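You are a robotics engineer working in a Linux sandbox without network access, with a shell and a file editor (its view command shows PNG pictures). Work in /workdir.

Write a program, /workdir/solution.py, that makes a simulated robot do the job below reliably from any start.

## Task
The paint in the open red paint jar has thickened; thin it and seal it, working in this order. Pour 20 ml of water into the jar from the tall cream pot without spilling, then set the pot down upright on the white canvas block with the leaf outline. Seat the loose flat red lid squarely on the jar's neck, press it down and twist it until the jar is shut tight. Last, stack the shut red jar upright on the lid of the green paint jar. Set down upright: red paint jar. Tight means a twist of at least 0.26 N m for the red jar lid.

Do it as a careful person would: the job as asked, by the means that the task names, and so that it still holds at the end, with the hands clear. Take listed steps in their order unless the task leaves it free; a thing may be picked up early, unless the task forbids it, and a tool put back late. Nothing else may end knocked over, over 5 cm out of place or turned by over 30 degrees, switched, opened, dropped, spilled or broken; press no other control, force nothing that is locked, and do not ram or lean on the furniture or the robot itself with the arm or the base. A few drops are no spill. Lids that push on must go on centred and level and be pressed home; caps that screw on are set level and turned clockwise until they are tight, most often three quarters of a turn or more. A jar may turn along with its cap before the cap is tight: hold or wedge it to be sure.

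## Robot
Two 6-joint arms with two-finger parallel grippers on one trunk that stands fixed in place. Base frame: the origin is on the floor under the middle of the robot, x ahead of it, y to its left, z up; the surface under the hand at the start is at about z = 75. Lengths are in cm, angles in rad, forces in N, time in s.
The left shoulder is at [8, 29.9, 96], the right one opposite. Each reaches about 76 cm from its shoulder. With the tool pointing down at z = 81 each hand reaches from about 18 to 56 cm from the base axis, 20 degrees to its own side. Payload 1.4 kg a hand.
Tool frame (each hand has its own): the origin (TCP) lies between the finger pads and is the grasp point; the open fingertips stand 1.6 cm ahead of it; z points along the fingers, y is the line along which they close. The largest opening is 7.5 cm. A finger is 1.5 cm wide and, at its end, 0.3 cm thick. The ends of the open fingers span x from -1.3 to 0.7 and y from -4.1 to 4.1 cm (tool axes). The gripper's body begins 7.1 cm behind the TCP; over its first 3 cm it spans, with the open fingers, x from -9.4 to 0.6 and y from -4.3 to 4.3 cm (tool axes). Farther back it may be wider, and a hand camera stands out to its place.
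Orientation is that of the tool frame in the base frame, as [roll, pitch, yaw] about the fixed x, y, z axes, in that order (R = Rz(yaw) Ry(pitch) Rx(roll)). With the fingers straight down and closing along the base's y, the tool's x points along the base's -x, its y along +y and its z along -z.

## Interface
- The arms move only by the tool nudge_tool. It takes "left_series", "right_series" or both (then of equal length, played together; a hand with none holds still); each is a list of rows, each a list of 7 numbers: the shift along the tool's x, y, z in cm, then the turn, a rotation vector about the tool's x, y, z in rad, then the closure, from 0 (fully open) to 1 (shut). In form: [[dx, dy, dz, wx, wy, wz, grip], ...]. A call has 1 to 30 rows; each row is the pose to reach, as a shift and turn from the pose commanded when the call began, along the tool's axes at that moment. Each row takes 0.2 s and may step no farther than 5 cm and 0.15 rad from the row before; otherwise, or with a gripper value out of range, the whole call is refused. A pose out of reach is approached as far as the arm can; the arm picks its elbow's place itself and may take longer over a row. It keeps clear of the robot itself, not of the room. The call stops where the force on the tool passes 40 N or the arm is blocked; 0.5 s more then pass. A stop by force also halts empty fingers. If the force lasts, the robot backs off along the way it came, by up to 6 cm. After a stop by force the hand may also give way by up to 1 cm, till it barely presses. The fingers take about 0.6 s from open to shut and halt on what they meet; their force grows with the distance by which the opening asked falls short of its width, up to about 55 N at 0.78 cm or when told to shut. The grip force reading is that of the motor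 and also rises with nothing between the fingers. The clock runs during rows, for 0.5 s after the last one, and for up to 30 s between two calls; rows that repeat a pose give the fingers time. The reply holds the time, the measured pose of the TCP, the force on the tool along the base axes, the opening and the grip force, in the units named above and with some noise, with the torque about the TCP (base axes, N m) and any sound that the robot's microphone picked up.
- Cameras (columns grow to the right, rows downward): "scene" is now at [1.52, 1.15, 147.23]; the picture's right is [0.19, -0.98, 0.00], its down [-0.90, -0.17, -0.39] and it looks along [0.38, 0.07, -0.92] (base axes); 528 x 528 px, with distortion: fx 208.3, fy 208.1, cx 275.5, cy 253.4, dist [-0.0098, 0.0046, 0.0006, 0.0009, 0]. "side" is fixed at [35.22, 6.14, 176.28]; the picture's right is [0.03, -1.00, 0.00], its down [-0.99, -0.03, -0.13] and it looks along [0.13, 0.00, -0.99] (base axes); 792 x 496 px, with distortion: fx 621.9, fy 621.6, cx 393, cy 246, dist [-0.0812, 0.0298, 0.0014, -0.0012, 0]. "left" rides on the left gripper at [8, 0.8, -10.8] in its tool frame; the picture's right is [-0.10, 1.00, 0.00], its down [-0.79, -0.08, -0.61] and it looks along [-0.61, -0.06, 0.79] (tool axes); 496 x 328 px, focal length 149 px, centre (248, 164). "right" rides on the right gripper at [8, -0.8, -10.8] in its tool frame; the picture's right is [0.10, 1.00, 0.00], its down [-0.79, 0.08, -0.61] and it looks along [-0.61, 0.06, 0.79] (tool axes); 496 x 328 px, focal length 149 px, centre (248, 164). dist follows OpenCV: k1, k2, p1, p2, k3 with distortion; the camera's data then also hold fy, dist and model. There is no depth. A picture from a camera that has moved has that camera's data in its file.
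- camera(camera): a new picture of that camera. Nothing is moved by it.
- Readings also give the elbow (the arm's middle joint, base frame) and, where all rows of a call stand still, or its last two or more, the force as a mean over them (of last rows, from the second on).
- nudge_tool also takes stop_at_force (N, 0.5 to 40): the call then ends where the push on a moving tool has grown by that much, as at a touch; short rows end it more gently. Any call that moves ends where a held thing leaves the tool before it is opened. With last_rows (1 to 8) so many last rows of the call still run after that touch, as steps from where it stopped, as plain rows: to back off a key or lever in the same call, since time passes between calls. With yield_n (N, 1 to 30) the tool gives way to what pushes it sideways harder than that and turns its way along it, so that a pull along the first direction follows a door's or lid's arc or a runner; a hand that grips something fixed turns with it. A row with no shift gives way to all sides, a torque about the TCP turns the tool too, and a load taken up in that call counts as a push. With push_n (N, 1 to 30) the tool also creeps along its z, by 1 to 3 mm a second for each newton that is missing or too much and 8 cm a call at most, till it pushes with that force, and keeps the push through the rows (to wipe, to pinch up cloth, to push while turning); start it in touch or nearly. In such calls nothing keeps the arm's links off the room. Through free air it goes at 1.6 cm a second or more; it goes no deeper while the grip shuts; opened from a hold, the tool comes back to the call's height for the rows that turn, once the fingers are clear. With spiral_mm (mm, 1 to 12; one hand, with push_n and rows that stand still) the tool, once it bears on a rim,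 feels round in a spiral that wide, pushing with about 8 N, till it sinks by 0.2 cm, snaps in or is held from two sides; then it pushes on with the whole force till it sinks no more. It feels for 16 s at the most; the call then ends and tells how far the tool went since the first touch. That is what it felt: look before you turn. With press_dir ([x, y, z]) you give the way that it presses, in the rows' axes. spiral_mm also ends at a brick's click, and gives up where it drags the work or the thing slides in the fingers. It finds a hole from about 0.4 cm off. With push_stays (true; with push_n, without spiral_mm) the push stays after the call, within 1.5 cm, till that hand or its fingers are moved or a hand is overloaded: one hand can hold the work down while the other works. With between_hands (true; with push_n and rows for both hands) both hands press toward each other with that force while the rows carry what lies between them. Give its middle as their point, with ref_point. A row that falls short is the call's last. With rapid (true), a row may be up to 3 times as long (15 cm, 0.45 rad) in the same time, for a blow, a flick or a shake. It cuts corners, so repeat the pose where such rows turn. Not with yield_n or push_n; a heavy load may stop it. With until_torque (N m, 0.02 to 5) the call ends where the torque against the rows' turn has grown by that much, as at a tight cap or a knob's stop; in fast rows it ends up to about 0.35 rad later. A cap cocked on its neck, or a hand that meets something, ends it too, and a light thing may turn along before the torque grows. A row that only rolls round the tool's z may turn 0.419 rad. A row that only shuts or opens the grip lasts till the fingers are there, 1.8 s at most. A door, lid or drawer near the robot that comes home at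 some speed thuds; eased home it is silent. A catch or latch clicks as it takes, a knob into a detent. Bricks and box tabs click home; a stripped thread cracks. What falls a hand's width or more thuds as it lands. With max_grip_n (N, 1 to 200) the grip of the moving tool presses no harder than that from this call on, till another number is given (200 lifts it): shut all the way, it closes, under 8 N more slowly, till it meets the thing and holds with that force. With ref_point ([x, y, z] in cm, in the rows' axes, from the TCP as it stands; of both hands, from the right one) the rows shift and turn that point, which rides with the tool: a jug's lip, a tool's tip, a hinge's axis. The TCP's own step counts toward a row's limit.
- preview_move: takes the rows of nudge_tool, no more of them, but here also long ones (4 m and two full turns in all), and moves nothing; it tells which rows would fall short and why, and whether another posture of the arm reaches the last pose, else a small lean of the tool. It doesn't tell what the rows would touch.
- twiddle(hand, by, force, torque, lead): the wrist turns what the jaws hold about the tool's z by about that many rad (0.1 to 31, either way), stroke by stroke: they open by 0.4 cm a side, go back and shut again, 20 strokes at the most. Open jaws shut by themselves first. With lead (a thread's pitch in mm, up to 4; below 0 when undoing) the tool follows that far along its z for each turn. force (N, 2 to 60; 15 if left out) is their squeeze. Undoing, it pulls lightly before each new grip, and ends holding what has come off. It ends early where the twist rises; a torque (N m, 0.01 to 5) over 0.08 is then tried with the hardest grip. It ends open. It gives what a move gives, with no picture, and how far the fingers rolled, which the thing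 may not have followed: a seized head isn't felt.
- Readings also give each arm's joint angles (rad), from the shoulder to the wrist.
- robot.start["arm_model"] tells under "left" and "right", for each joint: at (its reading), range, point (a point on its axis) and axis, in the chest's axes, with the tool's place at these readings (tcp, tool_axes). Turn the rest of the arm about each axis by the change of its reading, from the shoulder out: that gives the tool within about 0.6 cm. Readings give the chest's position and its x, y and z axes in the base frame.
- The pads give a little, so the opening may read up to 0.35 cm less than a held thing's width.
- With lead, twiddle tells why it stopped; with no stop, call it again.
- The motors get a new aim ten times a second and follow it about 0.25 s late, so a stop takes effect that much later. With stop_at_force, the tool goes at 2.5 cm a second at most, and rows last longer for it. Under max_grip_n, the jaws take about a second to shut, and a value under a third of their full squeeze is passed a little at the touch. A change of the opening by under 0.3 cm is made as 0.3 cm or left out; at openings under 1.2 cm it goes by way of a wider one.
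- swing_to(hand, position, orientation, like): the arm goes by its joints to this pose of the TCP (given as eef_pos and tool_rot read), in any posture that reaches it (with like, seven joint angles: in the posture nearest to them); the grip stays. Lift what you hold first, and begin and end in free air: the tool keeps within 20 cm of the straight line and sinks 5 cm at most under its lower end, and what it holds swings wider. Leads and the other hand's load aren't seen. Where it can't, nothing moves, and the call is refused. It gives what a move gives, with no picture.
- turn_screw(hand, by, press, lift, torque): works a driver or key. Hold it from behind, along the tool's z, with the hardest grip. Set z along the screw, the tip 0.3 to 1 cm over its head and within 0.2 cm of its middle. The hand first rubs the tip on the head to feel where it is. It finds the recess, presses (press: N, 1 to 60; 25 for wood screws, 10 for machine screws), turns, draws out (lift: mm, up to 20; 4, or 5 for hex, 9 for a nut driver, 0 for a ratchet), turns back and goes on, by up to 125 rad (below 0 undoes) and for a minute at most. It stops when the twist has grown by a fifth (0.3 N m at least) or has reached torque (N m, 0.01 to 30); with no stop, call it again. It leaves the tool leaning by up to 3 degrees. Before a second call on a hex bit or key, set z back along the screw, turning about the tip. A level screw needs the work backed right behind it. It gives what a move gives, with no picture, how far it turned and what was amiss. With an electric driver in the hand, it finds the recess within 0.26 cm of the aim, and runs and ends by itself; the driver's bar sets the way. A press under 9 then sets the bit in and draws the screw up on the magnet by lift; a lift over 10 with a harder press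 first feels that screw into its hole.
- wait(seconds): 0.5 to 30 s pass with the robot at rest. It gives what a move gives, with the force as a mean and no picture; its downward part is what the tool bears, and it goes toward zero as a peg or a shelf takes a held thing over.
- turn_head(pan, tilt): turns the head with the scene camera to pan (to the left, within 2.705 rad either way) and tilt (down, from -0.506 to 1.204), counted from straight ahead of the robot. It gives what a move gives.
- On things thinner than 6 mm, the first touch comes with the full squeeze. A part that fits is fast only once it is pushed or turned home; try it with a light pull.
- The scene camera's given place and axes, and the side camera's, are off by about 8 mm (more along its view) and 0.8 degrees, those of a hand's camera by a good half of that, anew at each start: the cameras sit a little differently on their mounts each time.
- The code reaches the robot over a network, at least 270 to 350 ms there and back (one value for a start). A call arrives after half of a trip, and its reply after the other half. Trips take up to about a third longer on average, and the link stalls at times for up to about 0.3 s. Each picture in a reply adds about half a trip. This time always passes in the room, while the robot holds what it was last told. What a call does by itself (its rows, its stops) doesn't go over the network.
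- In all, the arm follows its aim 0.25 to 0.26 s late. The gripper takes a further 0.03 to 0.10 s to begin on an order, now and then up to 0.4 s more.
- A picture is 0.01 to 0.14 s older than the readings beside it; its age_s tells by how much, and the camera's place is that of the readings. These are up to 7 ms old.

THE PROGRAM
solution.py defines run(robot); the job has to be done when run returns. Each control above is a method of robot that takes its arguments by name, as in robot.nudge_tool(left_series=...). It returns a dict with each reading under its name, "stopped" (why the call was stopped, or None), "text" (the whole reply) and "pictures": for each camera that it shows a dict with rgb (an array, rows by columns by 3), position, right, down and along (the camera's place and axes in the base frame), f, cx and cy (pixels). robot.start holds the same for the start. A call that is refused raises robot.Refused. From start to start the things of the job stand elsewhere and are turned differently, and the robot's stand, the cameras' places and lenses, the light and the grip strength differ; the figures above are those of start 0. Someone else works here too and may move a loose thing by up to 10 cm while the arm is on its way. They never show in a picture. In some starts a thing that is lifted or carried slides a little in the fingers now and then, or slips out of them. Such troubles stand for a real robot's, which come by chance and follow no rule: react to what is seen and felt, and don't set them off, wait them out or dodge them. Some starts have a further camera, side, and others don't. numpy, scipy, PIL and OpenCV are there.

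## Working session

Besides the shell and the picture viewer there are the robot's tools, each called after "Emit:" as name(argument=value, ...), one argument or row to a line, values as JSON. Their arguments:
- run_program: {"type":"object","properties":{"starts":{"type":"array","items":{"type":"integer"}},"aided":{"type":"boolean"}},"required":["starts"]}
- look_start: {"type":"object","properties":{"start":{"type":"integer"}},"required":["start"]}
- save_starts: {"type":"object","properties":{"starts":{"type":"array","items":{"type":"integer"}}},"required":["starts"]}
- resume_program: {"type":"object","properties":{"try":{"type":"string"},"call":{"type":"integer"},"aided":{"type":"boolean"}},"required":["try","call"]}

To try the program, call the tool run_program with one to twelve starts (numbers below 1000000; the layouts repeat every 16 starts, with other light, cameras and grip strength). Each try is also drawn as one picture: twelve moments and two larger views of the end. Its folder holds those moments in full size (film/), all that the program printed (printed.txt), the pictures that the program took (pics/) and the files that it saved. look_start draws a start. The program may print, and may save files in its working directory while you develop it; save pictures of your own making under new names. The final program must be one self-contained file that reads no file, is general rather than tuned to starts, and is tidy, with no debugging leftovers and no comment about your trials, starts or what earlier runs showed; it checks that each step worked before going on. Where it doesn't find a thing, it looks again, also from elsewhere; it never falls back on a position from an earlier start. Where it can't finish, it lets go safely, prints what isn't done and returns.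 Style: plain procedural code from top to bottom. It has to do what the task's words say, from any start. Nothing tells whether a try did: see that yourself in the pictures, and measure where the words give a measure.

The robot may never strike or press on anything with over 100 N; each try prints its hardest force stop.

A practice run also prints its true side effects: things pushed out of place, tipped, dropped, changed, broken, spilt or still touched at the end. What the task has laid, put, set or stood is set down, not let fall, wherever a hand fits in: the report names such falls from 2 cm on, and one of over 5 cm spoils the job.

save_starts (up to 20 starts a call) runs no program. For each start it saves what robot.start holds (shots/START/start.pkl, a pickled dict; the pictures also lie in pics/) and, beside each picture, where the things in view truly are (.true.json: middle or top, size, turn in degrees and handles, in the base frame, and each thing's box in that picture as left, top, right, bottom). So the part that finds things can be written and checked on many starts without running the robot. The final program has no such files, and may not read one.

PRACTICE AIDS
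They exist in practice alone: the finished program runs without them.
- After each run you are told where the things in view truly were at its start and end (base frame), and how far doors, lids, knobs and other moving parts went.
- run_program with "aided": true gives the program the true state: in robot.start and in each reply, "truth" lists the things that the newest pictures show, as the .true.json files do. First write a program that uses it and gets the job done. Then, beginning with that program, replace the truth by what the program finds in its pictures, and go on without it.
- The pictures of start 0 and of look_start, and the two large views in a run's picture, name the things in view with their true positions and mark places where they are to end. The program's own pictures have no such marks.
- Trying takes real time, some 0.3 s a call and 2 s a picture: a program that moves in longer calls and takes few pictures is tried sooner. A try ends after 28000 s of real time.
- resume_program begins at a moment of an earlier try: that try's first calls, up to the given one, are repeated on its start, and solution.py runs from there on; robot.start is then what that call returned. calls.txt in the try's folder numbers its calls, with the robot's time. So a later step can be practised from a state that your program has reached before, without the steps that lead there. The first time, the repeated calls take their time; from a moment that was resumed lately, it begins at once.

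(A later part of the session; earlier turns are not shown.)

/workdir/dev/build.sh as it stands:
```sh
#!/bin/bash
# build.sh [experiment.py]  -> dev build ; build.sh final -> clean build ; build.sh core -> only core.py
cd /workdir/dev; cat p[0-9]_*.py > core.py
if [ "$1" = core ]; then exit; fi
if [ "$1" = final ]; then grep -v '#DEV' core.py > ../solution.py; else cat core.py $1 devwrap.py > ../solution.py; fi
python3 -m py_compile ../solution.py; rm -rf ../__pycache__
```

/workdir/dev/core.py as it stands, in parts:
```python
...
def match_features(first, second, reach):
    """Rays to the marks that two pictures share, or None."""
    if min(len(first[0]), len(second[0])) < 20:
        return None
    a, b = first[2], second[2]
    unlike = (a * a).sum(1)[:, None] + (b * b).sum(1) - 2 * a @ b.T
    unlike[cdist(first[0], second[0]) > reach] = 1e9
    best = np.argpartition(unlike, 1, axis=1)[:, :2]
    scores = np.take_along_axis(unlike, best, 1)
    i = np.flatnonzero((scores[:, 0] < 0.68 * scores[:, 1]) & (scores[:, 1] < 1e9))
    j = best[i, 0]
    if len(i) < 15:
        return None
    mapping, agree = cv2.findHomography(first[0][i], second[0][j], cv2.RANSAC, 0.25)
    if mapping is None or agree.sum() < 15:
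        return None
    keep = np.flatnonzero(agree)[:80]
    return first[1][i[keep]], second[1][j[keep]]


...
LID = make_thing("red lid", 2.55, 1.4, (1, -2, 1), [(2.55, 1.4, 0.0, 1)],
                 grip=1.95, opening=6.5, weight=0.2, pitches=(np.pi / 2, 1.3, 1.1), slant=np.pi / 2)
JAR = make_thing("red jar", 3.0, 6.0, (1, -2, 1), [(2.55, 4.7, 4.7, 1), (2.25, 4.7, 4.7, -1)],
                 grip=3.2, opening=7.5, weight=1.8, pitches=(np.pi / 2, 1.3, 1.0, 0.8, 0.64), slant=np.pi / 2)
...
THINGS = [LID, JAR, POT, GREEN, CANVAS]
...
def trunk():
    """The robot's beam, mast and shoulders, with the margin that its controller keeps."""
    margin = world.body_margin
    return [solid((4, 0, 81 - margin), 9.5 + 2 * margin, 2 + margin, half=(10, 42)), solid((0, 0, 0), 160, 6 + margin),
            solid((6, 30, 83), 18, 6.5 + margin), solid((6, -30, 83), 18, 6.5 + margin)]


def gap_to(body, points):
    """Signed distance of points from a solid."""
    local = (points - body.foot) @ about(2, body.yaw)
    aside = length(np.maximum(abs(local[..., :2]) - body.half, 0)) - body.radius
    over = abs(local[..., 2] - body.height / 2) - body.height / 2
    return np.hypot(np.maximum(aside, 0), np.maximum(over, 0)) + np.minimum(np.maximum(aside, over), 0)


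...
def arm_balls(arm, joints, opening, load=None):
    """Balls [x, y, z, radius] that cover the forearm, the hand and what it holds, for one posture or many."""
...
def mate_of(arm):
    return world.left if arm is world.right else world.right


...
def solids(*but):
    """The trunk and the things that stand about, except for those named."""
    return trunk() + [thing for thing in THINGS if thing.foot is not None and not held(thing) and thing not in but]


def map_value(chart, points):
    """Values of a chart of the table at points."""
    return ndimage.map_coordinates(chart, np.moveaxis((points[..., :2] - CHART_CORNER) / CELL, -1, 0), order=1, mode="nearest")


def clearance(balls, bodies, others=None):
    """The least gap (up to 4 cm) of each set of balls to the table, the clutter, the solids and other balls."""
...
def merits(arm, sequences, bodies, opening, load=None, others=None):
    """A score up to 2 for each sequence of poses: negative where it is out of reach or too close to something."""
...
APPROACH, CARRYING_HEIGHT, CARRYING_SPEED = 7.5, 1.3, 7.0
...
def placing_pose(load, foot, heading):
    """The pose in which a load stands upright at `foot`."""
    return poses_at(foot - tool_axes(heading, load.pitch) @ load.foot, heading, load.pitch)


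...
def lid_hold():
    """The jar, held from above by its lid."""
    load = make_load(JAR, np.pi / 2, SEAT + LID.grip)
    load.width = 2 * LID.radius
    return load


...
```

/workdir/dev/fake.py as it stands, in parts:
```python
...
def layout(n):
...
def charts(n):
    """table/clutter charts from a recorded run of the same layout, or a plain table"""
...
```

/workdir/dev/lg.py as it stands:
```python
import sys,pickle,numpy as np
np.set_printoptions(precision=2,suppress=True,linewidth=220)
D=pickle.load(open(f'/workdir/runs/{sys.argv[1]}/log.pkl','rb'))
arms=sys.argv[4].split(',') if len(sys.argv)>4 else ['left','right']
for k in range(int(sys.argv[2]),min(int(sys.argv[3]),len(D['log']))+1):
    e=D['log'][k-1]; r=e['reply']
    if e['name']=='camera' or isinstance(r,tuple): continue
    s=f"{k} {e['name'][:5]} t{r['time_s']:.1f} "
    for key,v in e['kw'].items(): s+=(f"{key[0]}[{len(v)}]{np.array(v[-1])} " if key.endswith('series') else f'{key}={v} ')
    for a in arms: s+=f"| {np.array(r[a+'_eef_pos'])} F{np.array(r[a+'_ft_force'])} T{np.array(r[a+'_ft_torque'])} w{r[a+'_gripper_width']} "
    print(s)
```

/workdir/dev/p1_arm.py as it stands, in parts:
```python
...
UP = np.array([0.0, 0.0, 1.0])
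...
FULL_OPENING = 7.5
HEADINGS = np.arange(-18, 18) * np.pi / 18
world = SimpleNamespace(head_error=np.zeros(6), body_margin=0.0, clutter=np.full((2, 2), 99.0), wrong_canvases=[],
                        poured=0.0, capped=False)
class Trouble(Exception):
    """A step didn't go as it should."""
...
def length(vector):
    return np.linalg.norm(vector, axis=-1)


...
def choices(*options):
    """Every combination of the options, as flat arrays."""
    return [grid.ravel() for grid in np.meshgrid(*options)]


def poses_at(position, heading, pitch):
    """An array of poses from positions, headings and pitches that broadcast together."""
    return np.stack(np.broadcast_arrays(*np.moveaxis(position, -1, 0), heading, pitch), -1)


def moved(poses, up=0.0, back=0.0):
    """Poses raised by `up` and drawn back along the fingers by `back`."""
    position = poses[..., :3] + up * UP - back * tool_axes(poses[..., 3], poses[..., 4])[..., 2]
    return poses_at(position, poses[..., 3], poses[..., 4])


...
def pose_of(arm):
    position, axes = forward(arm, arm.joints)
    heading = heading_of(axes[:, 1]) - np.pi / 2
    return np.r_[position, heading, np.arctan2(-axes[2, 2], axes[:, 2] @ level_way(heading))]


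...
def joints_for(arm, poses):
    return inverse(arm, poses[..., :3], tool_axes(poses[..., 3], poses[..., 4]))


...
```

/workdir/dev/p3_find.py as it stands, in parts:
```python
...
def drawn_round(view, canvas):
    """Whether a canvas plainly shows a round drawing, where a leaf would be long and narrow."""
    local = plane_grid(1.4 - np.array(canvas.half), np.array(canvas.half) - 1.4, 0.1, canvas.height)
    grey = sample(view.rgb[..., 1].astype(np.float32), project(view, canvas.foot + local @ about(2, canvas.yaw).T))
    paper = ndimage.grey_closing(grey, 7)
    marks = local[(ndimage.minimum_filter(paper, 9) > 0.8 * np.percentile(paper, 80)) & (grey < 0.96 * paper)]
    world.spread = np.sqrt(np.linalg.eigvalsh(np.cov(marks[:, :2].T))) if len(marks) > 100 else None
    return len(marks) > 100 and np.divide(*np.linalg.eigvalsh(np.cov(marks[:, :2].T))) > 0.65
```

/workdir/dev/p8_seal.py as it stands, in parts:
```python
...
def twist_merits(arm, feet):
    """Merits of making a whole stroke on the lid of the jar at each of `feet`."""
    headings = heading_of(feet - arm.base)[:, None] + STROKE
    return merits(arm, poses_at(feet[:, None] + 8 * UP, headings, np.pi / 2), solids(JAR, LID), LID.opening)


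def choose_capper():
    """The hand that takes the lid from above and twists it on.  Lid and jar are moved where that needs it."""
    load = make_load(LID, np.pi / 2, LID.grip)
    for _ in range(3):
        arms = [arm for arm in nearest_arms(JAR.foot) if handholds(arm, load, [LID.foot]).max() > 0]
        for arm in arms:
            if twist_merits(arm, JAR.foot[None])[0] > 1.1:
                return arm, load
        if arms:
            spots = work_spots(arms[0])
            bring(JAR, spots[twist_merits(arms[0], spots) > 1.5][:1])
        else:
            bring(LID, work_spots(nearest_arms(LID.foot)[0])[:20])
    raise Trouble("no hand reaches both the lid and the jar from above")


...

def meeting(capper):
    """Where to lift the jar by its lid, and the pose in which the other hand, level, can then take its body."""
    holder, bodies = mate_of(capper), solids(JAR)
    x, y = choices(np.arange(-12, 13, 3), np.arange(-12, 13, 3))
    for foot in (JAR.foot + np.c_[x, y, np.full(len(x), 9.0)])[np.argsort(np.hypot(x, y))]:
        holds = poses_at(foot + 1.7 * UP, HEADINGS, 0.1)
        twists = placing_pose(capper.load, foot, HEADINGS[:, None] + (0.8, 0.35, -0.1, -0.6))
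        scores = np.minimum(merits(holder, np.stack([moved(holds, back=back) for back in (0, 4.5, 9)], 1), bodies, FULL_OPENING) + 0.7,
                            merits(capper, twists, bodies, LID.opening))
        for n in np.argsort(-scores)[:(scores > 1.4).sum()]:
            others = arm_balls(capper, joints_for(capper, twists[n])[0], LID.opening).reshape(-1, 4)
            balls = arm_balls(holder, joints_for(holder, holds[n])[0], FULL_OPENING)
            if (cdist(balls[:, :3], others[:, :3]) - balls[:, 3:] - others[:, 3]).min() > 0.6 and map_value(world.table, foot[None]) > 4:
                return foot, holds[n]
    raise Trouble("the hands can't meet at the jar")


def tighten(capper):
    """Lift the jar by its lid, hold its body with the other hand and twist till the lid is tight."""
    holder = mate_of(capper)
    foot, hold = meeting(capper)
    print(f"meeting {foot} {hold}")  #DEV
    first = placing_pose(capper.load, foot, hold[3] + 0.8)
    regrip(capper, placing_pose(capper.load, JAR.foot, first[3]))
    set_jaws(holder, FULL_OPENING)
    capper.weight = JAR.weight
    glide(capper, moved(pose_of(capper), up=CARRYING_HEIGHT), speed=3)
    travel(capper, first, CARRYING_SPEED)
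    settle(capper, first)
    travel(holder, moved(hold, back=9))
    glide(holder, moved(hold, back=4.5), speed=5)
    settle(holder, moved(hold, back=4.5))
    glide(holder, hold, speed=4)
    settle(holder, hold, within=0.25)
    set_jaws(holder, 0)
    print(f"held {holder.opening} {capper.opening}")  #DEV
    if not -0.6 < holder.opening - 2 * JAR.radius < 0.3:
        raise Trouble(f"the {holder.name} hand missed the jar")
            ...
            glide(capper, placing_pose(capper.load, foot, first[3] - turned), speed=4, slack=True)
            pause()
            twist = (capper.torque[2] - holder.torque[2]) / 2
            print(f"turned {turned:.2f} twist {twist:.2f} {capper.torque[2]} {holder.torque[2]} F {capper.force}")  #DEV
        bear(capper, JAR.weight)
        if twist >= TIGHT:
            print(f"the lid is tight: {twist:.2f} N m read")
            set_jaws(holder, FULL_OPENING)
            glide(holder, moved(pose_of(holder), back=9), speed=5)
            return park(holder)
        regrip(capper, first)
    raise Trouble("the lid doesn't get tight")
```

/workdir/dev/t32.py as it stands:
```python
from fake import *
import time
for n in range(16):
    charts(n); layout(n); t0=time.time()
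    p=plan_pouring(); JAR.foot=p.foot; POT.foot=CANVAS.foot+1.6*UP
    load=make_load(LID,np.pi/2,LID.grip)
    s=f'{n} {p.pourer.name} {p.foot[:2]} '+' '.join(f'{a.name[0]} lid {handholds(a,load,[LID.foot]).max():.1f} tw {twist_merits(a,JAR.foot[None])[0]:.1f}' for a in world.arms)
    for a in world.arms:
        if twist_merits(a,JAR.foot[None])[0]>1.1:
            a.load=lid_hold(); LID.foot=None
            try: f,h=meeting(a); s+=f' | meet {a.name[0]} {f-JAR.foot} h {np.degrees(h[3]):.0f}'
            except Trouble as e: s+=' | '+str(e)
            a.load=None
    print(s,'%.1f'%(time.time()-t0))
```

```bash
cd /workdir/dev; ./build.sh core; cat > t33.py <<'E'
from fake import *
charts(13); layout(13)
L,R=world.left,world.right
for t in THINGS: t.foot=None
for z in (84,86,88):
  for pitch in (0.1,0.2):
    foot=np.array([39.9,9.1,z]); L.load=lid_hold()
    hold=poses_at(foot+1.7*UP,0.49,pitch)
    seq=np.stack([moved(hold,back=b) for b in (0,4.5,9)])
    j,room=joints_for(R,seq); print(z,pitch,'room',room,'gap',clearance(arm_balls(R,j,7.5),trunk()))
    for rel in (1.0,.8,.35,-.1,-.35,-.6,-.8):
        tw=placing_pose(L.load,foot,0.49+rel); jl,rl=joints_for(L,tw)
        A=arm_balls(L,jl,LID.opening); B=arm_balls(R,j[0],7.5)
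        d=cdist(B[:,:3],A[:,:3])-B[:,3:]-A[:,3]; i,k=np.unravel_index(d.argmin(),d.shape)
        A2=arm_balls(L,jl,4.93); B2=arm_balls(R,j[0],5.8); d2=cdist(B2[:,:3],A2[:,:3])-B2[:,3:]-A2[:,3]
        print('   rel',rel,'room %.2f'%rl,'gap %.2f'%d.min(),i,k,B[i],A[k],'closed %.2f'%d2.min())
E
python3 t33.py
```

```text
84 0.1 room [0.26 0.17 0.09] gap [ 1.65 -1.07 -1.43]
   rel 1.0 room 0.12 gap 0.59 33 19 [34.14 11.53 91.52  1.1 ] [36.26 11.8  92.35  0.6 ] closed 0.55
   rel 0.8 room 0.33 gap 0.53 25 13 [35.47 11.89 89.88  0.8 ] [36.7  11.17 90.85  0.4 ] closed 0.62
   rel 0.35 room 0.35 gap 0.63 25 7 [35.47 11.89 89.88  0.8 ] [37.02 11.21 89.55  0.3 ] closed 0.73
   rel -0.1 room 0.31 gap 0.76 20 8 [40.84  4.67 88.24  0.6 ] [40.93  5.68 89.55  0.3 ] closed 0.75
   rel -0.35 room 0.28 gap 0.63 26 8 [39.75  3.86 89.88  0.8 ] [40.05  5.54 89.55  0.3 ] closed 0.73
   rel -0.6 room 0.27 gap 0.61 26 10 [39.75  3.86 89.88  0.8 ] [40.11  5.51 89.55  0.3 ] closed 0.69
   rel -0.8 room 0.26 gap 0.53 26 14 [39.75  3.86 89.88  0.8 ] [39.83  5.29 90.85  0.4 ] closed 0.62
84 0.2 room [0.47 0.42 0.39] gap [2.98 1.68 1.94]
   rel 1.0 room 0.12 gap -0.12 43 29 [33.48 11.51 94.58  1.4 ] [35.73 11.54 95.35  1.1 ] closed 0.27
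   rel 0.8 room 0.33 gap 0.10 43 27 [33.48 11.51 94.58  1.4 ] [35.85 10.74 95.35  1.1 ] closed 0.26
   rel 0.35 room 0.35 gap 0.37 25 11 [35.85 12.1  90.12  0.8 ] [37.02 11.35 90.85  0.4 ] closed 0.42
   rel -0.1 room 0.31 gap 0.60 20 8 [41.07  4.79 88.35  0.6 ] [40.93  5.68 89.55  0.3 ] closed 0.58
   rel -0.35 room 0.28 gap 0.37 26 12 [40.13  4.07 90.12  0.8 ] [40.16  5.45 90.85  0.4 ] closed 0.42
   rel -0.6 room 0.27 gap 0.35 26 14 [40.13  4.07 90.12  0.8 ] [40.59  5.35 90.85  0.4 ] closed 0.48
   rel -0.8 room 0.26 gap 0.10 44 28 [38.33  2.43 94.58  1.4 ] [39.    4.82 95.35  1.1 ] closed 0.26
86 0.1 room [0.32 0.25 0.19] gap [2.59 0.6  0.57]
   rel 1.0 room 0.12 gap 0.59 33 19 [34.14 11.53 93.52  1.1 ] [36.26 11.8  94.35  0.6 ] closed 0.55
   rel 0.8 room 0.31 gap 0.53 25 13 [35.47 11.89 91.88  0.8 ] [36.7  11.17 92.85  0.4 ] closed 0.62
   rel 0.35 room 0.27 gap 0.63 25 7 [35.47 11.89 91.88  0.8 ] [37.02 11.21 91.55  0.3 ] closed 0.73
   rel -0.1 room 0.23 gap 0.76 20 8 [40.84  4.67 90.24  0.6 ] [40.93  5.68 91.55  0.3 ] closed 0.75
   rel -0.35 room 0.21 gap 0.63 26 8 [39.75  3.86 91.88  0.8 ] [40.05  5.54 91.55  0.3 ] closed 0.73
   rel -0.6 room 0.19 gap 0.61 26 10 [39.75  3.86 91.88  0.8 ] [40.11  5.51 91.55  0.3 ] closed 0.69
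   rel -0.8 room 0.18 gap 0.53 26 14 [39.75  3.86 91.88  0.8 ] [39.83  5.29 92.85  0.4 ] closed 0.62
86 0.2 room [0.54 0.5  0.49] gap [4.   3.5  2.82]
   rel 1.0 room 0.12 gap -0.12 43 29 [33.48 11.51 96.58  1.4 ] [35.73 11.54 97.35  1.1 ] closed 0.27
   rel 0.8 room 0.31 gap 0.10 43 27 [33.48 11.51 96.58  1.4 ] [35.85 10.74 97.35  1.1 ] closed 0.26
   rel 0.35 room 0.27 gap 0.37 25 11 [35.85 12.1  92.12  0.8 ] [37.02 11.35 92.85  0.4 ] closed 0.42
   rel -0.1 room 0.23 gap 0.60 20 8 [41.07  4.79 90.35  0.6 ] [40.93  5.68 91.55  0.3 ] closed 0.58
   rel -0.35 room 0.21 gap 0.37 26 12 [40.13  4.07 92.12  0.8 ] [40.16  5.45 92.85  0.4 ] closed 0.42
   rel -0.6 room 0.19 gap 0.35 26 14 [40.13  4.07 92.12  0.8 ] [40.59  5.35 92.85  0.4 ] closed 0.48
   rel -0.8 room 0.18 gap 0.10 44 28 [38.33  2.43 96.58  1.4 ] [39.    4.82 97.35  1.1 ] closed 0.26
88 0.1 room [0.39 0.33 0.28] gap [3.9  2.45 2.57]
   rel 1.0 room 0.12 gap 0.59 33 19 [34.14 11.53 95.52  1.1 ] [36.26 11.8  96.35  0.6 ] closed 0.55
   rel 0.8 room 0.24 gap 0.53 25 13 [35.47 11.89 93.88  0.8 ] [36.7  11.17 94.85  0.4 ] closed 0.62
   rel 0.35 room 0.20 gap 0.63 25 7 [35.47 11.89 93.88  0.8 ] [37.02 11.21 93.55  0.3 ] closed 0.73
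   rel -0.1 room 0.15 gap 0.76 20 8 [40.84  4.67 92.24  0.6 ] [40.93  5.68 93.55  0.3 ] closed 0.75
   rel -0.35 room 0.13 gap 0.63 26 8 [39.75  3.86 93.88  0.8 ] [40.05  5.54 93.55  0.3 ] closed 0.73
   rel -0.6 room 0.11 gap 0.61 26 10 [39.75  3.86 93.88  0.8 ] [40.11  5.51 93.55  0.3 ] closed 0.69
   rel -0.8 room 0.10 gap 0.53 26 14 [39.75  3.86 93.88  0.8 ] [39.83  5.29 94.85  0.4 ] closed 0.62
88 0.2 room [0.61 0.59 0.54] gap [4.   4.   2.82]
   rel 1.0 room 0.12 gap -0.12 43 29 [33.48 11.51 98.58  1.4 ] [35.73 11.54 99.35  1.1 ] closed 0.27
   rel 0.8 room 0.24 gap 0.10 43 27 [33.48 11.51 98.58  1.4 ] [35.85 10.74 99.35  1.1 ] closed 0.26
   rel 0.35 room 0.20 gap 0.37 25 11 [35.85 12.1  94.12  0.8 ] [37.02 11.35 94.85  0.4 ] closed 0.42
   rel -0.1 room 0.15 gap 0.60 20 8 [41.07  4.79 92.35  0.6 ] [40.93  5.68 93.55  0.3 ] closed 0.58
   rel -0.35 room 0.13 gap 0.37 26 12 [40.13  4.07 94.12  0.8 ] [40.16  5.45 94.85  0.4 ] closed 0.42
   rel -0.6 room 0.11 gap 0.35 26 14 [40.13  4.07 94.12  0.8 ] [40.59  5.35 94.85  0.4 ] closed 0.48
   rel -0.8 room 0.10 gap 0.10 44 28 [38.33  2.43 98.58  1.4 ] [39.    4.82 99.35  1.1 ] closed 0.26
```

```bash
cd /workdir/dev; cat > t33.py <<'E'
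from fake import *
charts(13); layout(13)
L,R=world.left,world.right
for t in THINGS: t.foot=None
for z in (84,):
  for pitch in (0.1,):
    foot=np.array([39.9,9.1,z]); L.load=lid_hold()
    hold=poses_at(foot+1.7*UP,0.49,pitch)
    seq=np.stack([moved(hold,back=b) for b in (0,4.5,9)])
    j,room=joints_for(R,seq); B=arm_balls(R,j,7.5)
    for b in B:
        print([ (np.argmin(gap_to(t,b[:,:3])-b[:,3]), round((gap_to(t,b[:,:3])-b[:,3]).min(),1)) for t in trunk()], np.argmin(b[:,2]-b[:,3]), (b[:,2]-b[:,3]).min()-75, map_value(world.clutter,b[:,:3]).min())
    for rel in (1.0,.8,.35,-.1,-.35,-.6,-.8):
        tw=placing_pose(L.load,foot,0.49+rel); jl,rl=joints_for(L,tw)
        A=arm_balls(L,jl,LID.opening); B=arm_balls(R,j[0],7.5)
        d=cdist(B[:,:3],A[:,:3])-B[:,3:]-A[:,3]
        big=(B[:,3:]>1.5)|(A[:,3]>1.5); dd=np.where(big,d,9); i,k=np.unravel_index(dd.argmin(),d.shape)
        print('   rel',rel,'links %.1f %.1f'%(d[:7].min(),d[:,:7].min()),'big %.1f'%dd.min(),i,k,len(A))
E
python3 t33.py; python3 lg.py 025_start13 0 999 lr 2>/dev/null | tail -40 | cut -c1-220; ls ../runs | tail -20
```

```text
[(np.int64(4), np.float64(1.7)), (np.int64(0), np.float64(10.5)), (np.int64(6), np.float64(24.2)), (np.int64(1), np.float64(13.5))] 64 1.6509485200355982 21.666477706914236
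[(np.int64(4), np.float64(-1.1)), (np.int64(3), np.float64(9.0)), (np.int64(35), np.float64(22.9)), (np.int64(1), np.float64(11.5))] 64 2.1001988949463453 25.649256172117717
[(np.int64(4), np.float64(-1.4)), (np.int64(4), np.float64(7.1)), (np.int64(35), np.float64(21.8)), (np.int64(2), np.float64(9.2))] 64 2.5494492698570497 29.76109728244031
   rel 1.0 links 7.3 12.8 big 1.6 47 27 65
   rel 0.8 links 6.9 13.1 big 2.2 47 27 65
   rel 0.35 links 4.3 13.5 big 4.1 47 27 65
   rel -0.1 links 4.0 13.5 big 4.0 6 64 65
   rel -0.35 links 5.0 13.2 big 4.1 45 28 65
   rel -0.6 links 6.5 12.9 big 3.0 45 28 65
   rel -0.8 links 8.0 12.6 big 2.2 45 28 65
027_start97
028_start100
028_start101
028_start102
028_start103
028_start104
028_start105
028_start106
028_start107
028_start108
028_start110
028_start98
028_start99
029_start13
030_start103
031_start103
032_start103
032_start104
033_start103
033_start104
```

```bash
cd /workdir/dev; python3 - <<'E'
import re
s=open('p8_seal.py').read()
a=s.index('def meeting'); b=s.index('def tighten')
s=s[:a]+'''def meeting(capper):
    """Where to lift the jar by its lid, and the pose in which the other hand, level, can then take its body."""
    holder, bodies = mate_of(capper), solids(JAR)
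    shifts = np.stack(choices(np.arange(-18, 19, 3), np.arange(-18, 19, 3), (9.0, 10.5, 12.0)), 1)
    for foot in JAR.foot + shifts[np.argsort(length(shifts[:, :2]) + 4 * shifts[:, 2])]:
        holds = poses_at(foot + 1.7 * UP, HEADINGS, 0.1)
        twists = placing_pose(capper.load, foot, HEADINGS[:, None] + (0.8, 0.35, -0.1, -0.6))
        coming = np.stack([moved(holds, back=share * APPROACH) for share in (0, 0.5, 1)], 1)
        scores = np.minimum(merits(holder, coming, bodies, FULL_OPENING) + 0.3, merits(capper, twists, bodies, LID.opening))
        for n in np.argsort(-scores)[:(scores > 1.3).sum() * (map_value(world.table, foot[None])[0] > 6)]:
            others = arm_balls(capper, joints_for(capper, twists[n])[0], LID.opening).reshape(-1, 4)
            balls = arm_balls(holder, joints_for(holder, holds[n])[0], FULL_OPENING)
            gaps = cdist(balls[:, :3], others[:, :3]) - balls[:, 3:] - others[:, 3]
            if gaps[(balls[:, 3:] > 1.5) | (others[:, 3] > 1.5)].min() > 2:
                return foot, holds[n]
    raise Trouble("the hands can't meet at the jar")


'''+s[b:]
s=s.replace('moved(hold, back=9)','moved(hold, back=APPROACH)').replace('moved(pose_of(holder), back=9)','moved(pose_of(holder), back=APPROACH)')
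open('p8_seal.py','w').write(s)
E
./build.sh core; python3 t32.py
```

```text
0 right [38  6] l lid 2.0 tw 2.0 r lid -8.8 tw -9.0 | meet l [6. 6. 9.] h 40 0.5
1 right [41.3 -1.4] l lid 2.0 tw 1.5 r lid 2.0 tw 2.0 | the hands can't meet at the jar | meet r [ 3. -9.  9.] h 10 1.4
2 right [32  8] l lid 2.0 tw 2.0 r lid 1.8 tw 1.9 | meet l [9. 9. 9.] h 50 | meet r [  6. -15.  12.] h -20 1.4
3 right [32  8] l lid 2.0 tw 2.0 r lid -8.8 tw 1.9 | meet l [9. 9. 9.] h 50 | meet r [  6. -15.  12.] h -20 1.5
4 right [34 -2] l lid 1.9 tw 2.0 r lid 1.6 tw 2.0 | meet l [12. 15.  9.] h 40 | meet r [  9. -12.   9.] h -50 1.1
5 right [38  4] l lid 1.8 tw 2.0 r lid -8.8 tw 1.7 | meet l [6. 9. 9.] h 40 | meet r [  6. -18.   9.] h -40 0.9
6 right [34  0] l lid 2.0 tw 2.0 r lid -8.8 tw 2.0 | meet l [12. 12.  9.] h 40 | meet r [ 3. -9. 12.] h -30 1.5
7 right [ 42 -10] l lid 1.5 tw -9.0 r lid 1.9 tw 2.0 | meet r [ 3. -3.  9.] h -40 0.3
8 right [38  4] l lid 1.9 tw 2.0 r lid 1.3 tw 1.7 | meet l [6. 9. 9.] h 40 | meet r [  6. -18.   9.] h -40 0.9
9 right [42  2] l lid 1.9 tw 2.0 r lid 1.8 tw -9.0 | meet l [3. 9. 9.] h -10 0.4
10 right [32  6] l lid 2.0 tw 2.0 r lid 0.7 tw 2.0 | meet l [12.  6.  9.] h 40 | meet r [ 12. -18.   9.] h -40 1.3
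11 right [34  8] l lid 2.0 tw 2.0 r lid -8.8 tw 1.6 | meet l [9. 6. 9.] h 40 | meet r [  6. -15.  12.] h -30 1.5
12 right [46.6 -4.5] l lid 1.8 tw -9.0 r lid 2.0 tw -9.0 0.1
13 right [ 30 -10] l lid 2.0 tw 1.7 r lid 2.0 tw 2.0 | meet l [12.  18.  10.5] h 0 | meet r [ 9. -6.  9.] h -60 1.3
14 right [40  2] l lid 2.0 tw 2.0 r lid -8.8 tw 1.7 | meet l [ 3. 12.  9.] h 40 | meet r [ 0. -9. 12.] h -30 1.2
15 right [38  4] l lid 2.0 tw 2.0 r lid -8.8 tw 1.7 | meet l [6. 9. 9.] h 40 | meet r [  6. -18.   9.] h -40 0.9
```

```bash
cd /workdir/dev; python3 - <<'E'
s=open('p8_seal.py').read()
s=s.replace('''then take its body."""
    holder, bodies''','''then take its body; or None."""
    holder, bodies''')
s=s.replace("twists = placing_pose(capper.load, foot, HEADINGS[:, None]","twists = placing_pose(lid_hold(), foot, HEADINGS[:, None]")
s=s.replace('''    raise Trouble("the hands can't meet at the jar")
''','''    return None
''')
s=s.replace('''    foot, hold = meeting(capper)
''','''    place = meeting(capper)
    if not place:
        raise Trouble("the hands can't meet at the jar")
    foot, hold = place
''')
s=s.replace("if twist_merits(arm, JAR.foot[None])[0] > 1.1:\n                return arm, load","if twist_merits(arm, JAR.foot[None])[0] > 1.1 and meeting(arm):\n                return arm, load")
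open('p8_seal.py','w').write(s)
s=open('p3_find.py').read()
s=s.replace("if len(marks) > 100 else None\n","if len(marks) > 100 else None  #DEV\n")
open('p3_find.py','w').write(s)
E
./build.sh x0.py
```

```text
(no output)
```

Emit:
run_program(
  starts=[103],
  aided=true,
)

```text
start 103: the program ran to its end; ended at 767 s after 400 calls; force stops 0; side effects: none; picture: runs/034_start103/film.png
truly, at the start (base frame, cm): brush pot middle [47.6, -19.7, 80.0], turned 22.0 degrees; red paint jar middle [43.5, 7.5, 78.0], turned 51.0 degrees; leaf canvas block middle [37.4, -36.8, 75.8], turned -58.0 degrees; green paint jar middle [58.0, -10.7, 78.0], turned -45.0 degrees; red jar lid middle [37.0, -2.7, 75.7], turned 180.0 degrees; green jar lid middle [58.0, -10.7, 80.6], turned -45.0 degrees
truly, at the end (base frame, cm): brush pot middle [37.2, -37.2, 81.6], turned -59.0 degrees; red paint jar middle [58.0, -10.9, 84.3], turned -94.0 degrees; leaf canvas block middle [37.4, -36.8, 75.8], turned -58.0 degrees; green paint jar middle [58.0, -10.7, 78.0], turned -45.0 degrees; sponge middle [58.0, 57.0, 76.6]
truly, parts that move: bottle side tripod leg turns from 0 (shut) to 72 (open) degrees: -0 at the start, -0 to -0 on the way, -0 at the end; camera swivel turns from -90 (shut) to 90 (open) degrees: -0 at the start, -0 to -0 on the way, -0 at the end; back tripod leg turns from 0 (shut) to 72 (open) degrees: -0 at the start, -0 to -0 on the way, -0 at the end; camera head turns from -30 (shut) to 30 (open) degrees: -0 at the start, -0 to -0 on the way, -0 at the end
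t 0.03 0.06 -0.01 F [ 5.6  1.4 -0.8]
#235 turned 1.12 twist 0.05 0.07 -0.02 F [ 4.5  1.6 -0.3]
#237 turned 1.26 twist 0.05 0.08 -0.02 F [ 5.6  1.7 -2.4]
#239 turned 1.40 twist 0.06 0.11 0.0 F [ 4.5  1.1 -0.9]
#249 turned 0.14 twist 0.08 0.1 -0.05 F [1.8 0.7 0.4]
#251 turned 0.28 twist 0.07 0.12 -0.02 F [ 3.6  1.5 -0.3]
#253 turned 0.42 twist 0.06 0.1 -0.01 F [5.4 1.6 0. ]
#255 turned 0.56 twist 0.07 0.11 -0.02 F [5.6 1.9 0.6]
#257 turned 0.70 twist 0.10 0.12 -0.07 F [5.4 0.3 0.2]
#259 turned 0.84 twist 0.08 0.1 -0.06 F [ 1.6 -0.9  0.9]
#261 turned 0.98 twist 0.07 0.13 -0.01 F [5.4 1.2 0.2]
#263 turned 1.12 twist 0.07 0.09 -0.06 F [5.1 0.8 1.3]
#265 turned 1.26 twist 0.07 0.11 -0.02 F [ 5.2 -0.1  0.6]
#267 turned 1.40 twist 0.05 0.07 -0.02 F [ 5.4 -0.5  0.2]
#276 turned 0.14 twist 0.06 0.1 -0.02 F [6.  2.  0.3]
#278 turned 0.28 twist 0.09 0.14 -0.03 F [ 4.1  0.2 -0.4]
#280 turned 0.42 twist 0.06 0.12 0.0 F [ 6.5  1.5 -0.4]
#282 turned 0.56 twist 0.07 0.12 -0.03 F [ 4.4  0.6 -1.2]
#284 turned 0.70 twist 0.09 0.13 -0.04 F [ 0.9 -0.2 -1.5]
#286 turned 0.84 twist 0.10 0.11 -0.09 F [3.8 0.4 0.4]
#288 turned 0.98 twist 0.08 0.09 -0.08 F [ 3.9  0.5 -0.2]
#290 turned 1.12 twist 0.07 0.13 0.0 F [ 4.6  0.9 -0.5]
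#292 turned 1.26 twist 0.06 0.08 -0.04 F [ 6.1 -0.3  0.4]
#294 turned 1.40 twist 0.08 0.13 -0.03 F [ 3.1 -1.2 -0.7]
#300 the lid doesn't get tight
#311 set down red jar: [-0.14 -0.19  0.83  0.    0.  ]
#322 sight red jar [39.89 -7.9  75.  ] moved [-0.2   0.04  0.  ] score 0.83
#331 meeting [ 42.89 -13.9   84.  ] [ 42.89 -13.9   85.7   -1.05   0.1 ]
#346 held 5.78 4.94
#348 turned 0.14 twist 0.12 0.15 -0.09 F [3.9 1.7 0.2]
#350 turned 0.28 twist 0.20 0.24 -0.16 F [ 3.5  0.6 -1.3]
#352 turned 0.42 twist 0.36 0.42 -0.31 F [ 3.8  2.1 -0.3]
#354 turned 0.48 twist 0.41 0.48 -0.35 F [ 4.7  1.1 -0.2]
#356 turned 0.54 twist 0.47 0.51 -0.43 F [ 2.3 -0.3 -0.8]
#358 turned 0.60 twist 0.46 0.5 -0.43 F [ 1.9 -0.1 -0.8]
#360 turned 0.66 twist 0.50 0.54 -0.46 F [ 3.7  0.5 -1.4]
#362 turned 0.72 twist 0.69 0.73 -0.65 F [ 2.7  1.4 -1.8]
#363 the lid is tight: 0.69 N m read
#370 set down red jar: [-0.13 -0.05 -0.08 -0.    0.  ]
#377 sight red jar [ 43.74 -13.98  75.  ] moved [-0.26  0.02  0.  ] score 0.86
#389 sight green jar [ 58.13 -10.16  75.  ] moved [-0.4  -0.12  0.  ] score 0.71
#393 set down red jar: [-0.1  -0.14 -0.12  0.   -0.  ]
#399 sight red jar [ 58.23 -10.32  81.3 ] moved [ 0.1  -0.16  0.  ] score 0.88
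#399 stacked off by [ 0.1  -0.16  6.3 ]
#400 done
#400 cpu 21
```

```bash
cd /workdir; head -75 runs/034_start103/printed.txt | cut -c1-200
```

```text
#48 calibration: 105 pairs of pictures agree within 0.48 px
#53 sight leaf canvas [ 37.72 -36.61  75.  ] moved [-0.28 -0.28  0.  ] score 0.49
#57 sight red jar [43.23  8.16 75.  ] moved [-0.1   0.16  0.  ] score 0.54
#57 plan right p0.55 [ 42 -10  75] False h 1.92 sw 0.4 side 2.62 bare 2.48
#61 sight red jar [43.21  8.12 75.  ] moved [-0.02 -0.04  0.  ] score 0.55
#75 set down red jar: [-0.06 -0.2   0.2  -0.   -0.01]
#81 sight red jar [ 42.22 -10.04  75.  ] moved [ 0.22 -0.04  0.  ] score 0.64
#81 plan right p0.7 [ 42.22 -10.04  75.  ] True h 1.92 sw 0.4 side 2.42 bare 2.23
#84 sight red jar [ 42.16 -10.    75.  ] moved [-0.06  0.04  0.  ] score 0.72
#89 sight pot [ 47.78 -19.06  75.  ] moved [-0.02 -0.04  0.  ] score 0.93
#91 wood on pot 0.02
#106 ring [-0.31 -0.36  0.23] 33
#106 step 8.3 next 1.4
#109 ring [-0.31 -0.36  0.23] 33
#109 step 7.4 next 2.0
#109 pot shift [-0.3 -0.  -0.3] score 0.62
#117 ring [-0.29 -0.33  0.23] 25
#117 step 6.2 next 1.6
#117 tilt 1.240 is 1.235 level 1.75 poured 0.0
#120 ring [-0.31 -0.36  0.23] 23
#120 step 5.7 next 1.6
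#120 tilt 1.280 is 1.278 level 1.74 poured 0.0
#123 ring [-0.34 -0.39  0.23] 26
#123 step 7.4 next 1.5
#123 tilt 1.320 is 1.323 level 2.05 poured 7.0
#126 ring [-0.26 -0.3   0.21] 23
#126 step 7.6 next 1.1
#126 tilt 1.360 is 1.367 level 2.49 poured 17.5
#129 ring [-0.21 -0.24  0.2 ] 25
#129 step 8.5 next 1.1
#129 tilt 1.370 is 1.366 level 2.54 poured 18.7
#132 ring [-0.26 -0.3   0.18] 23
#132 step 8.5 next 1.1
#132 tilt 1.378 is 1.381 level 2.66 poured 21.6
#135 ring [-0.21 -0.24  0.21] 33
#135 step 5.0 next 0.9
#135 poured 22 ml
#139 wood on leaf canvas 0.00
#141 set down pot: [-0.47  0.12 -0.32  0.    0.02]
#147 sight pot [ 37.54 -36.81  76.6 ] moved [-0.18 -0.2   0.  ] score 0.86
#147 pot on canvas at [ 0.07 -0.26  1.6 ]
#151 sight red lid [36.98 -1.95 75.  ] moved [-0.22  0.28  0.  ] score 0.81
#153 wood on red lid 0.00
#164 sight red jar [ 42.14 -10.14  75.  ] moved [-0.02 -0.14  0.  ] score 0.75
#164 lid in hand [-0.07  0.02  1.95] 0.83
#169 lid pressed [-0.1  -0.02  0.55 -6.28 -0.  ]
#172 twisted: z 82.40 -> 82.41 T [-0.19 -0.21  0.02] F [ 0.7 -0.6  6.2]
#179 the right hand missed the lid
#189 sight red jar [40.26 -7.86 75.  ] moved [-0.32  0.1   0.  ] score 0.77
#202 meeting [ 43.26 -13.86  84.  ] [ 43.26 -13.86  85.7   -1.05   0.1 ]
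#219 held 5.85 4.94
#221 turned 0.14 twist 0.11 0.14 -0.08 F [6.  1.7 0.8]
#223 turned 0.28 twist 0.08 0.08 -0.07 F [ 3.3  2.6 -2.3]
#225 turned 0.42 twist 0.07 0.11 -0.04 F [4.8 2.1 0.1]
#227 turned 0.56 twist 0.06 0.08 -0.03 F [5.3 1.5 0.1]
#229 turned 0.70 twist 0.08 0.1 -0.05 F [ 4.5  2.2 -0.4]
#231 turned 0.84 twist 0.07 0.11 -0.04 F [ 2.8  1.2 -1. ]
#233 turned 0.98 twist 0.03 0.06 -0.01 F [ 5.6  1.4 -0.8]
#235 turned 1.12 twist 0.05 0.07 -0.02 F [ 4.5  1.6 -0.3]
#237 turned 1.26 twist 0.05 0.08 -0.02 F [ 5.6  1.7 -2.4]
#239 turned 1.40 twist 0.06 0.11 0.0 F [ 4.5  1.1 -0.9]
#249 turned 0.14 twist 0.08 0.1 -0.05 F [1.8 0.7 0.4]
#251 turned 0.28 twist 0.07 0.12 -0.02 F [ 3.6  1.5 -0.3]
#253 turned 0.42 twist 0.06 0.1 -0.01 F [5.4 1.6 0. ]
#255 turned 0.56 twist 0.07 0.11 -0.02 F [5.6 1.9 0.6]
#257 turned 0.70 twist 0.10 0.12 -0.07 F [5.4 0.3 0.2]
#259 turned 0.84 twist 0.08 0.1 -0.06 F [ 1.6 -0.9  0.9]
#261 turned 0.98 twist 0.07 0.13 -0.01 F [5.4 1.2 0.2]
#263 turned 1.12 twist 0.07 0.09 -0.06 F [5.1 0.8 1.3]
#265 turned 1.26 twist 0.07 0.11 -0.02 F [ 5.2 -0.1  0.6]
#267 turned 1.40 twist 0.05 0.07 -0.02 F [ 5.4 -0.5  0.2]
#276 turned 0.14 twist 0.06 0.1 -0.02 F [6.  2.  0.3]
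#278 turned 0.28 twist 0.09 0.14 -0.03 F [ 4.1  0.2 -0.4]
#280 turned 0.42 twist 0.06 0.12 0.0 F [ 6.5  1.5 -0.4]
#282 turned 0.56 twist 0.07 0.12 -0.03 F [ 4.4  0.6 -1.2]
```

View /workdir/runs/034_start103/film.png

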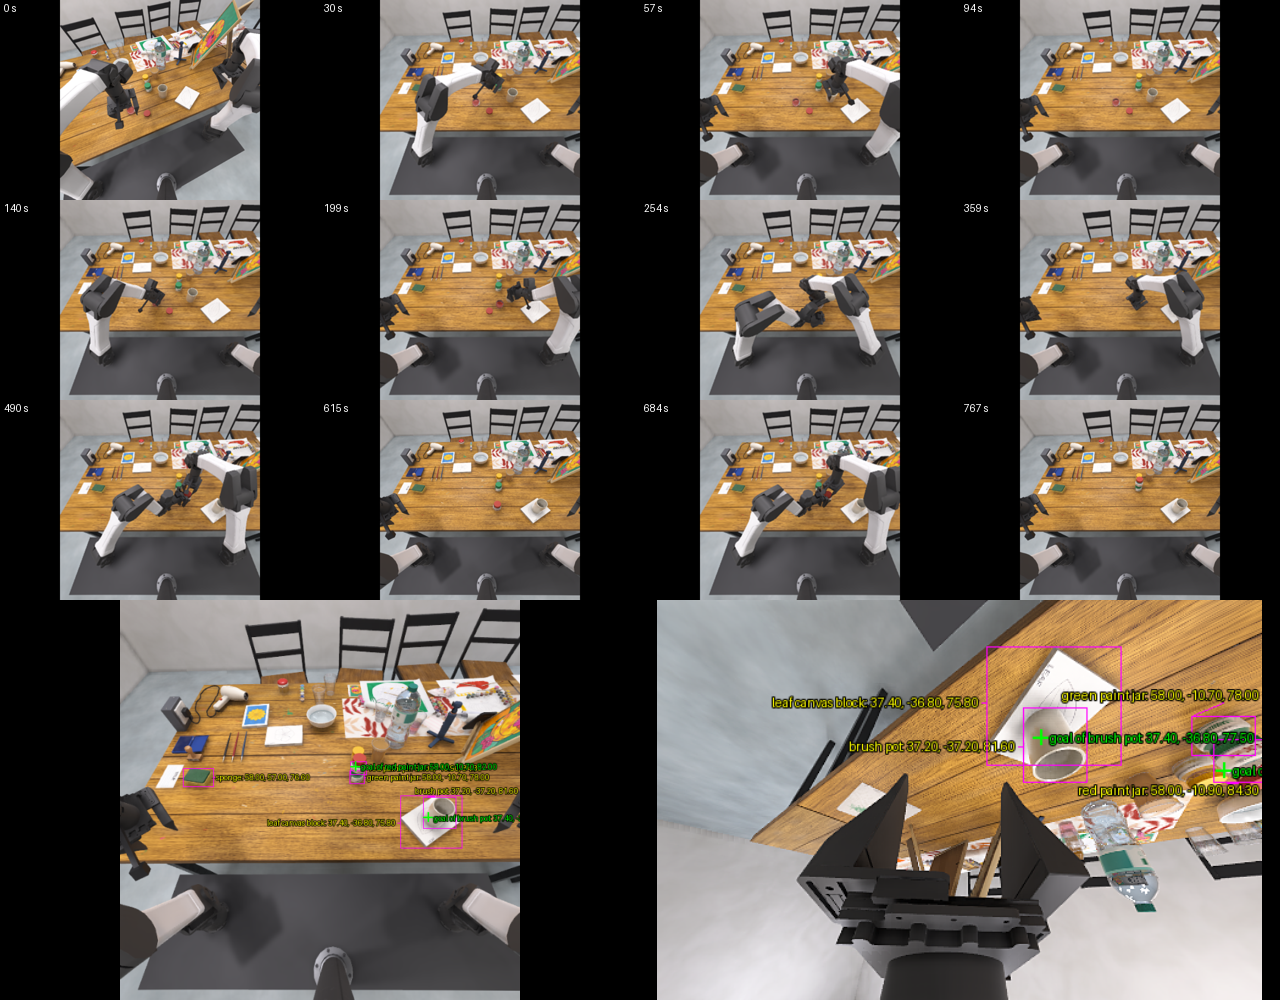

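```bash
cd /workdir/dev; cat lg.py; python3 lg.py 034_start103 163 184 r | cut -c1-220; sed -n 163,184p ../runs/034_start103/calls.txt | cut -c1-160
```

```text
import sys,pickle,numpy as np
np.set_printoptions(precision=2,suppress=True,linewidth=220)
D=pickle.load(open(f'/workdir/runs/{sys.argv[1]}/log.pkl','rb'))
arms=sys.argv[4].split(',') if len(sys.argv)>4 else ['left','right']
for k in range(int(sys.argv[2]),min(int(sys.argv[3]),len(D['log']))+1):
    e=D['log'][k-1]; r=e['reply']
    if e['name']=='camera' or isinstance(r,tuple): continue
    s=f"{k} {e['name'][:5]} t{r['time_s']:.1f} "
    for key,v in e['kw'].items(): s+=(f"{key[0]}[{len(v)}]{np.array(v[-1])} " if key.endswith('series') else f'{key}={v} ')
    for a in arms: s+=f"| {np.array(r[a+'_eef_pos'])} F{np.array(r[a+'_ft_force'])} T{np.array(r[a+'_ft_torque'])} w{r[a+'_gripper_width']} "
    print(s)
163 329.5 s wait
164 329.9 s camera
165 332.3 s nudge_tool
166 334.2 s nudge_tool
167 335.2 s nudge_tool
168 337.3 s nudge_tool
169 338.9 s nudge_tool
170 340.4 s nudge_tool
171 347.2 s nudge_tool
172 348.3 s nudge_tool
173 350.0 s nudge_tool
174 351.2 s nudge_tool
175 357.7 s nudge_tool
176 358.7 s nudge_tool
177 359.8 s nudge_tool
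178 360.8 s nudge_tool
179 362.6 s nudge_tool
180 364.0 s nudge_tool
181 365.2 s nudge_tool
182 368.3 s nudge_tool
183 374.5 s nudge_tool
184 375.9 s turn_headTraceback (most recent call last):
  File "/workdir/dev/lg.py", line 10, in <module>
    for a in arms: s+=f"| {np.array(r[a+'_eef_pos'])} F{np.array(r[a+'_ft_force'])} T{np.array(r[a+'_ft_torque'])} w{r[a+'_gripper_width']} "
                                    ~^^^^^^^^^^^^^^
KeyError: 'r_eef_pos'
```

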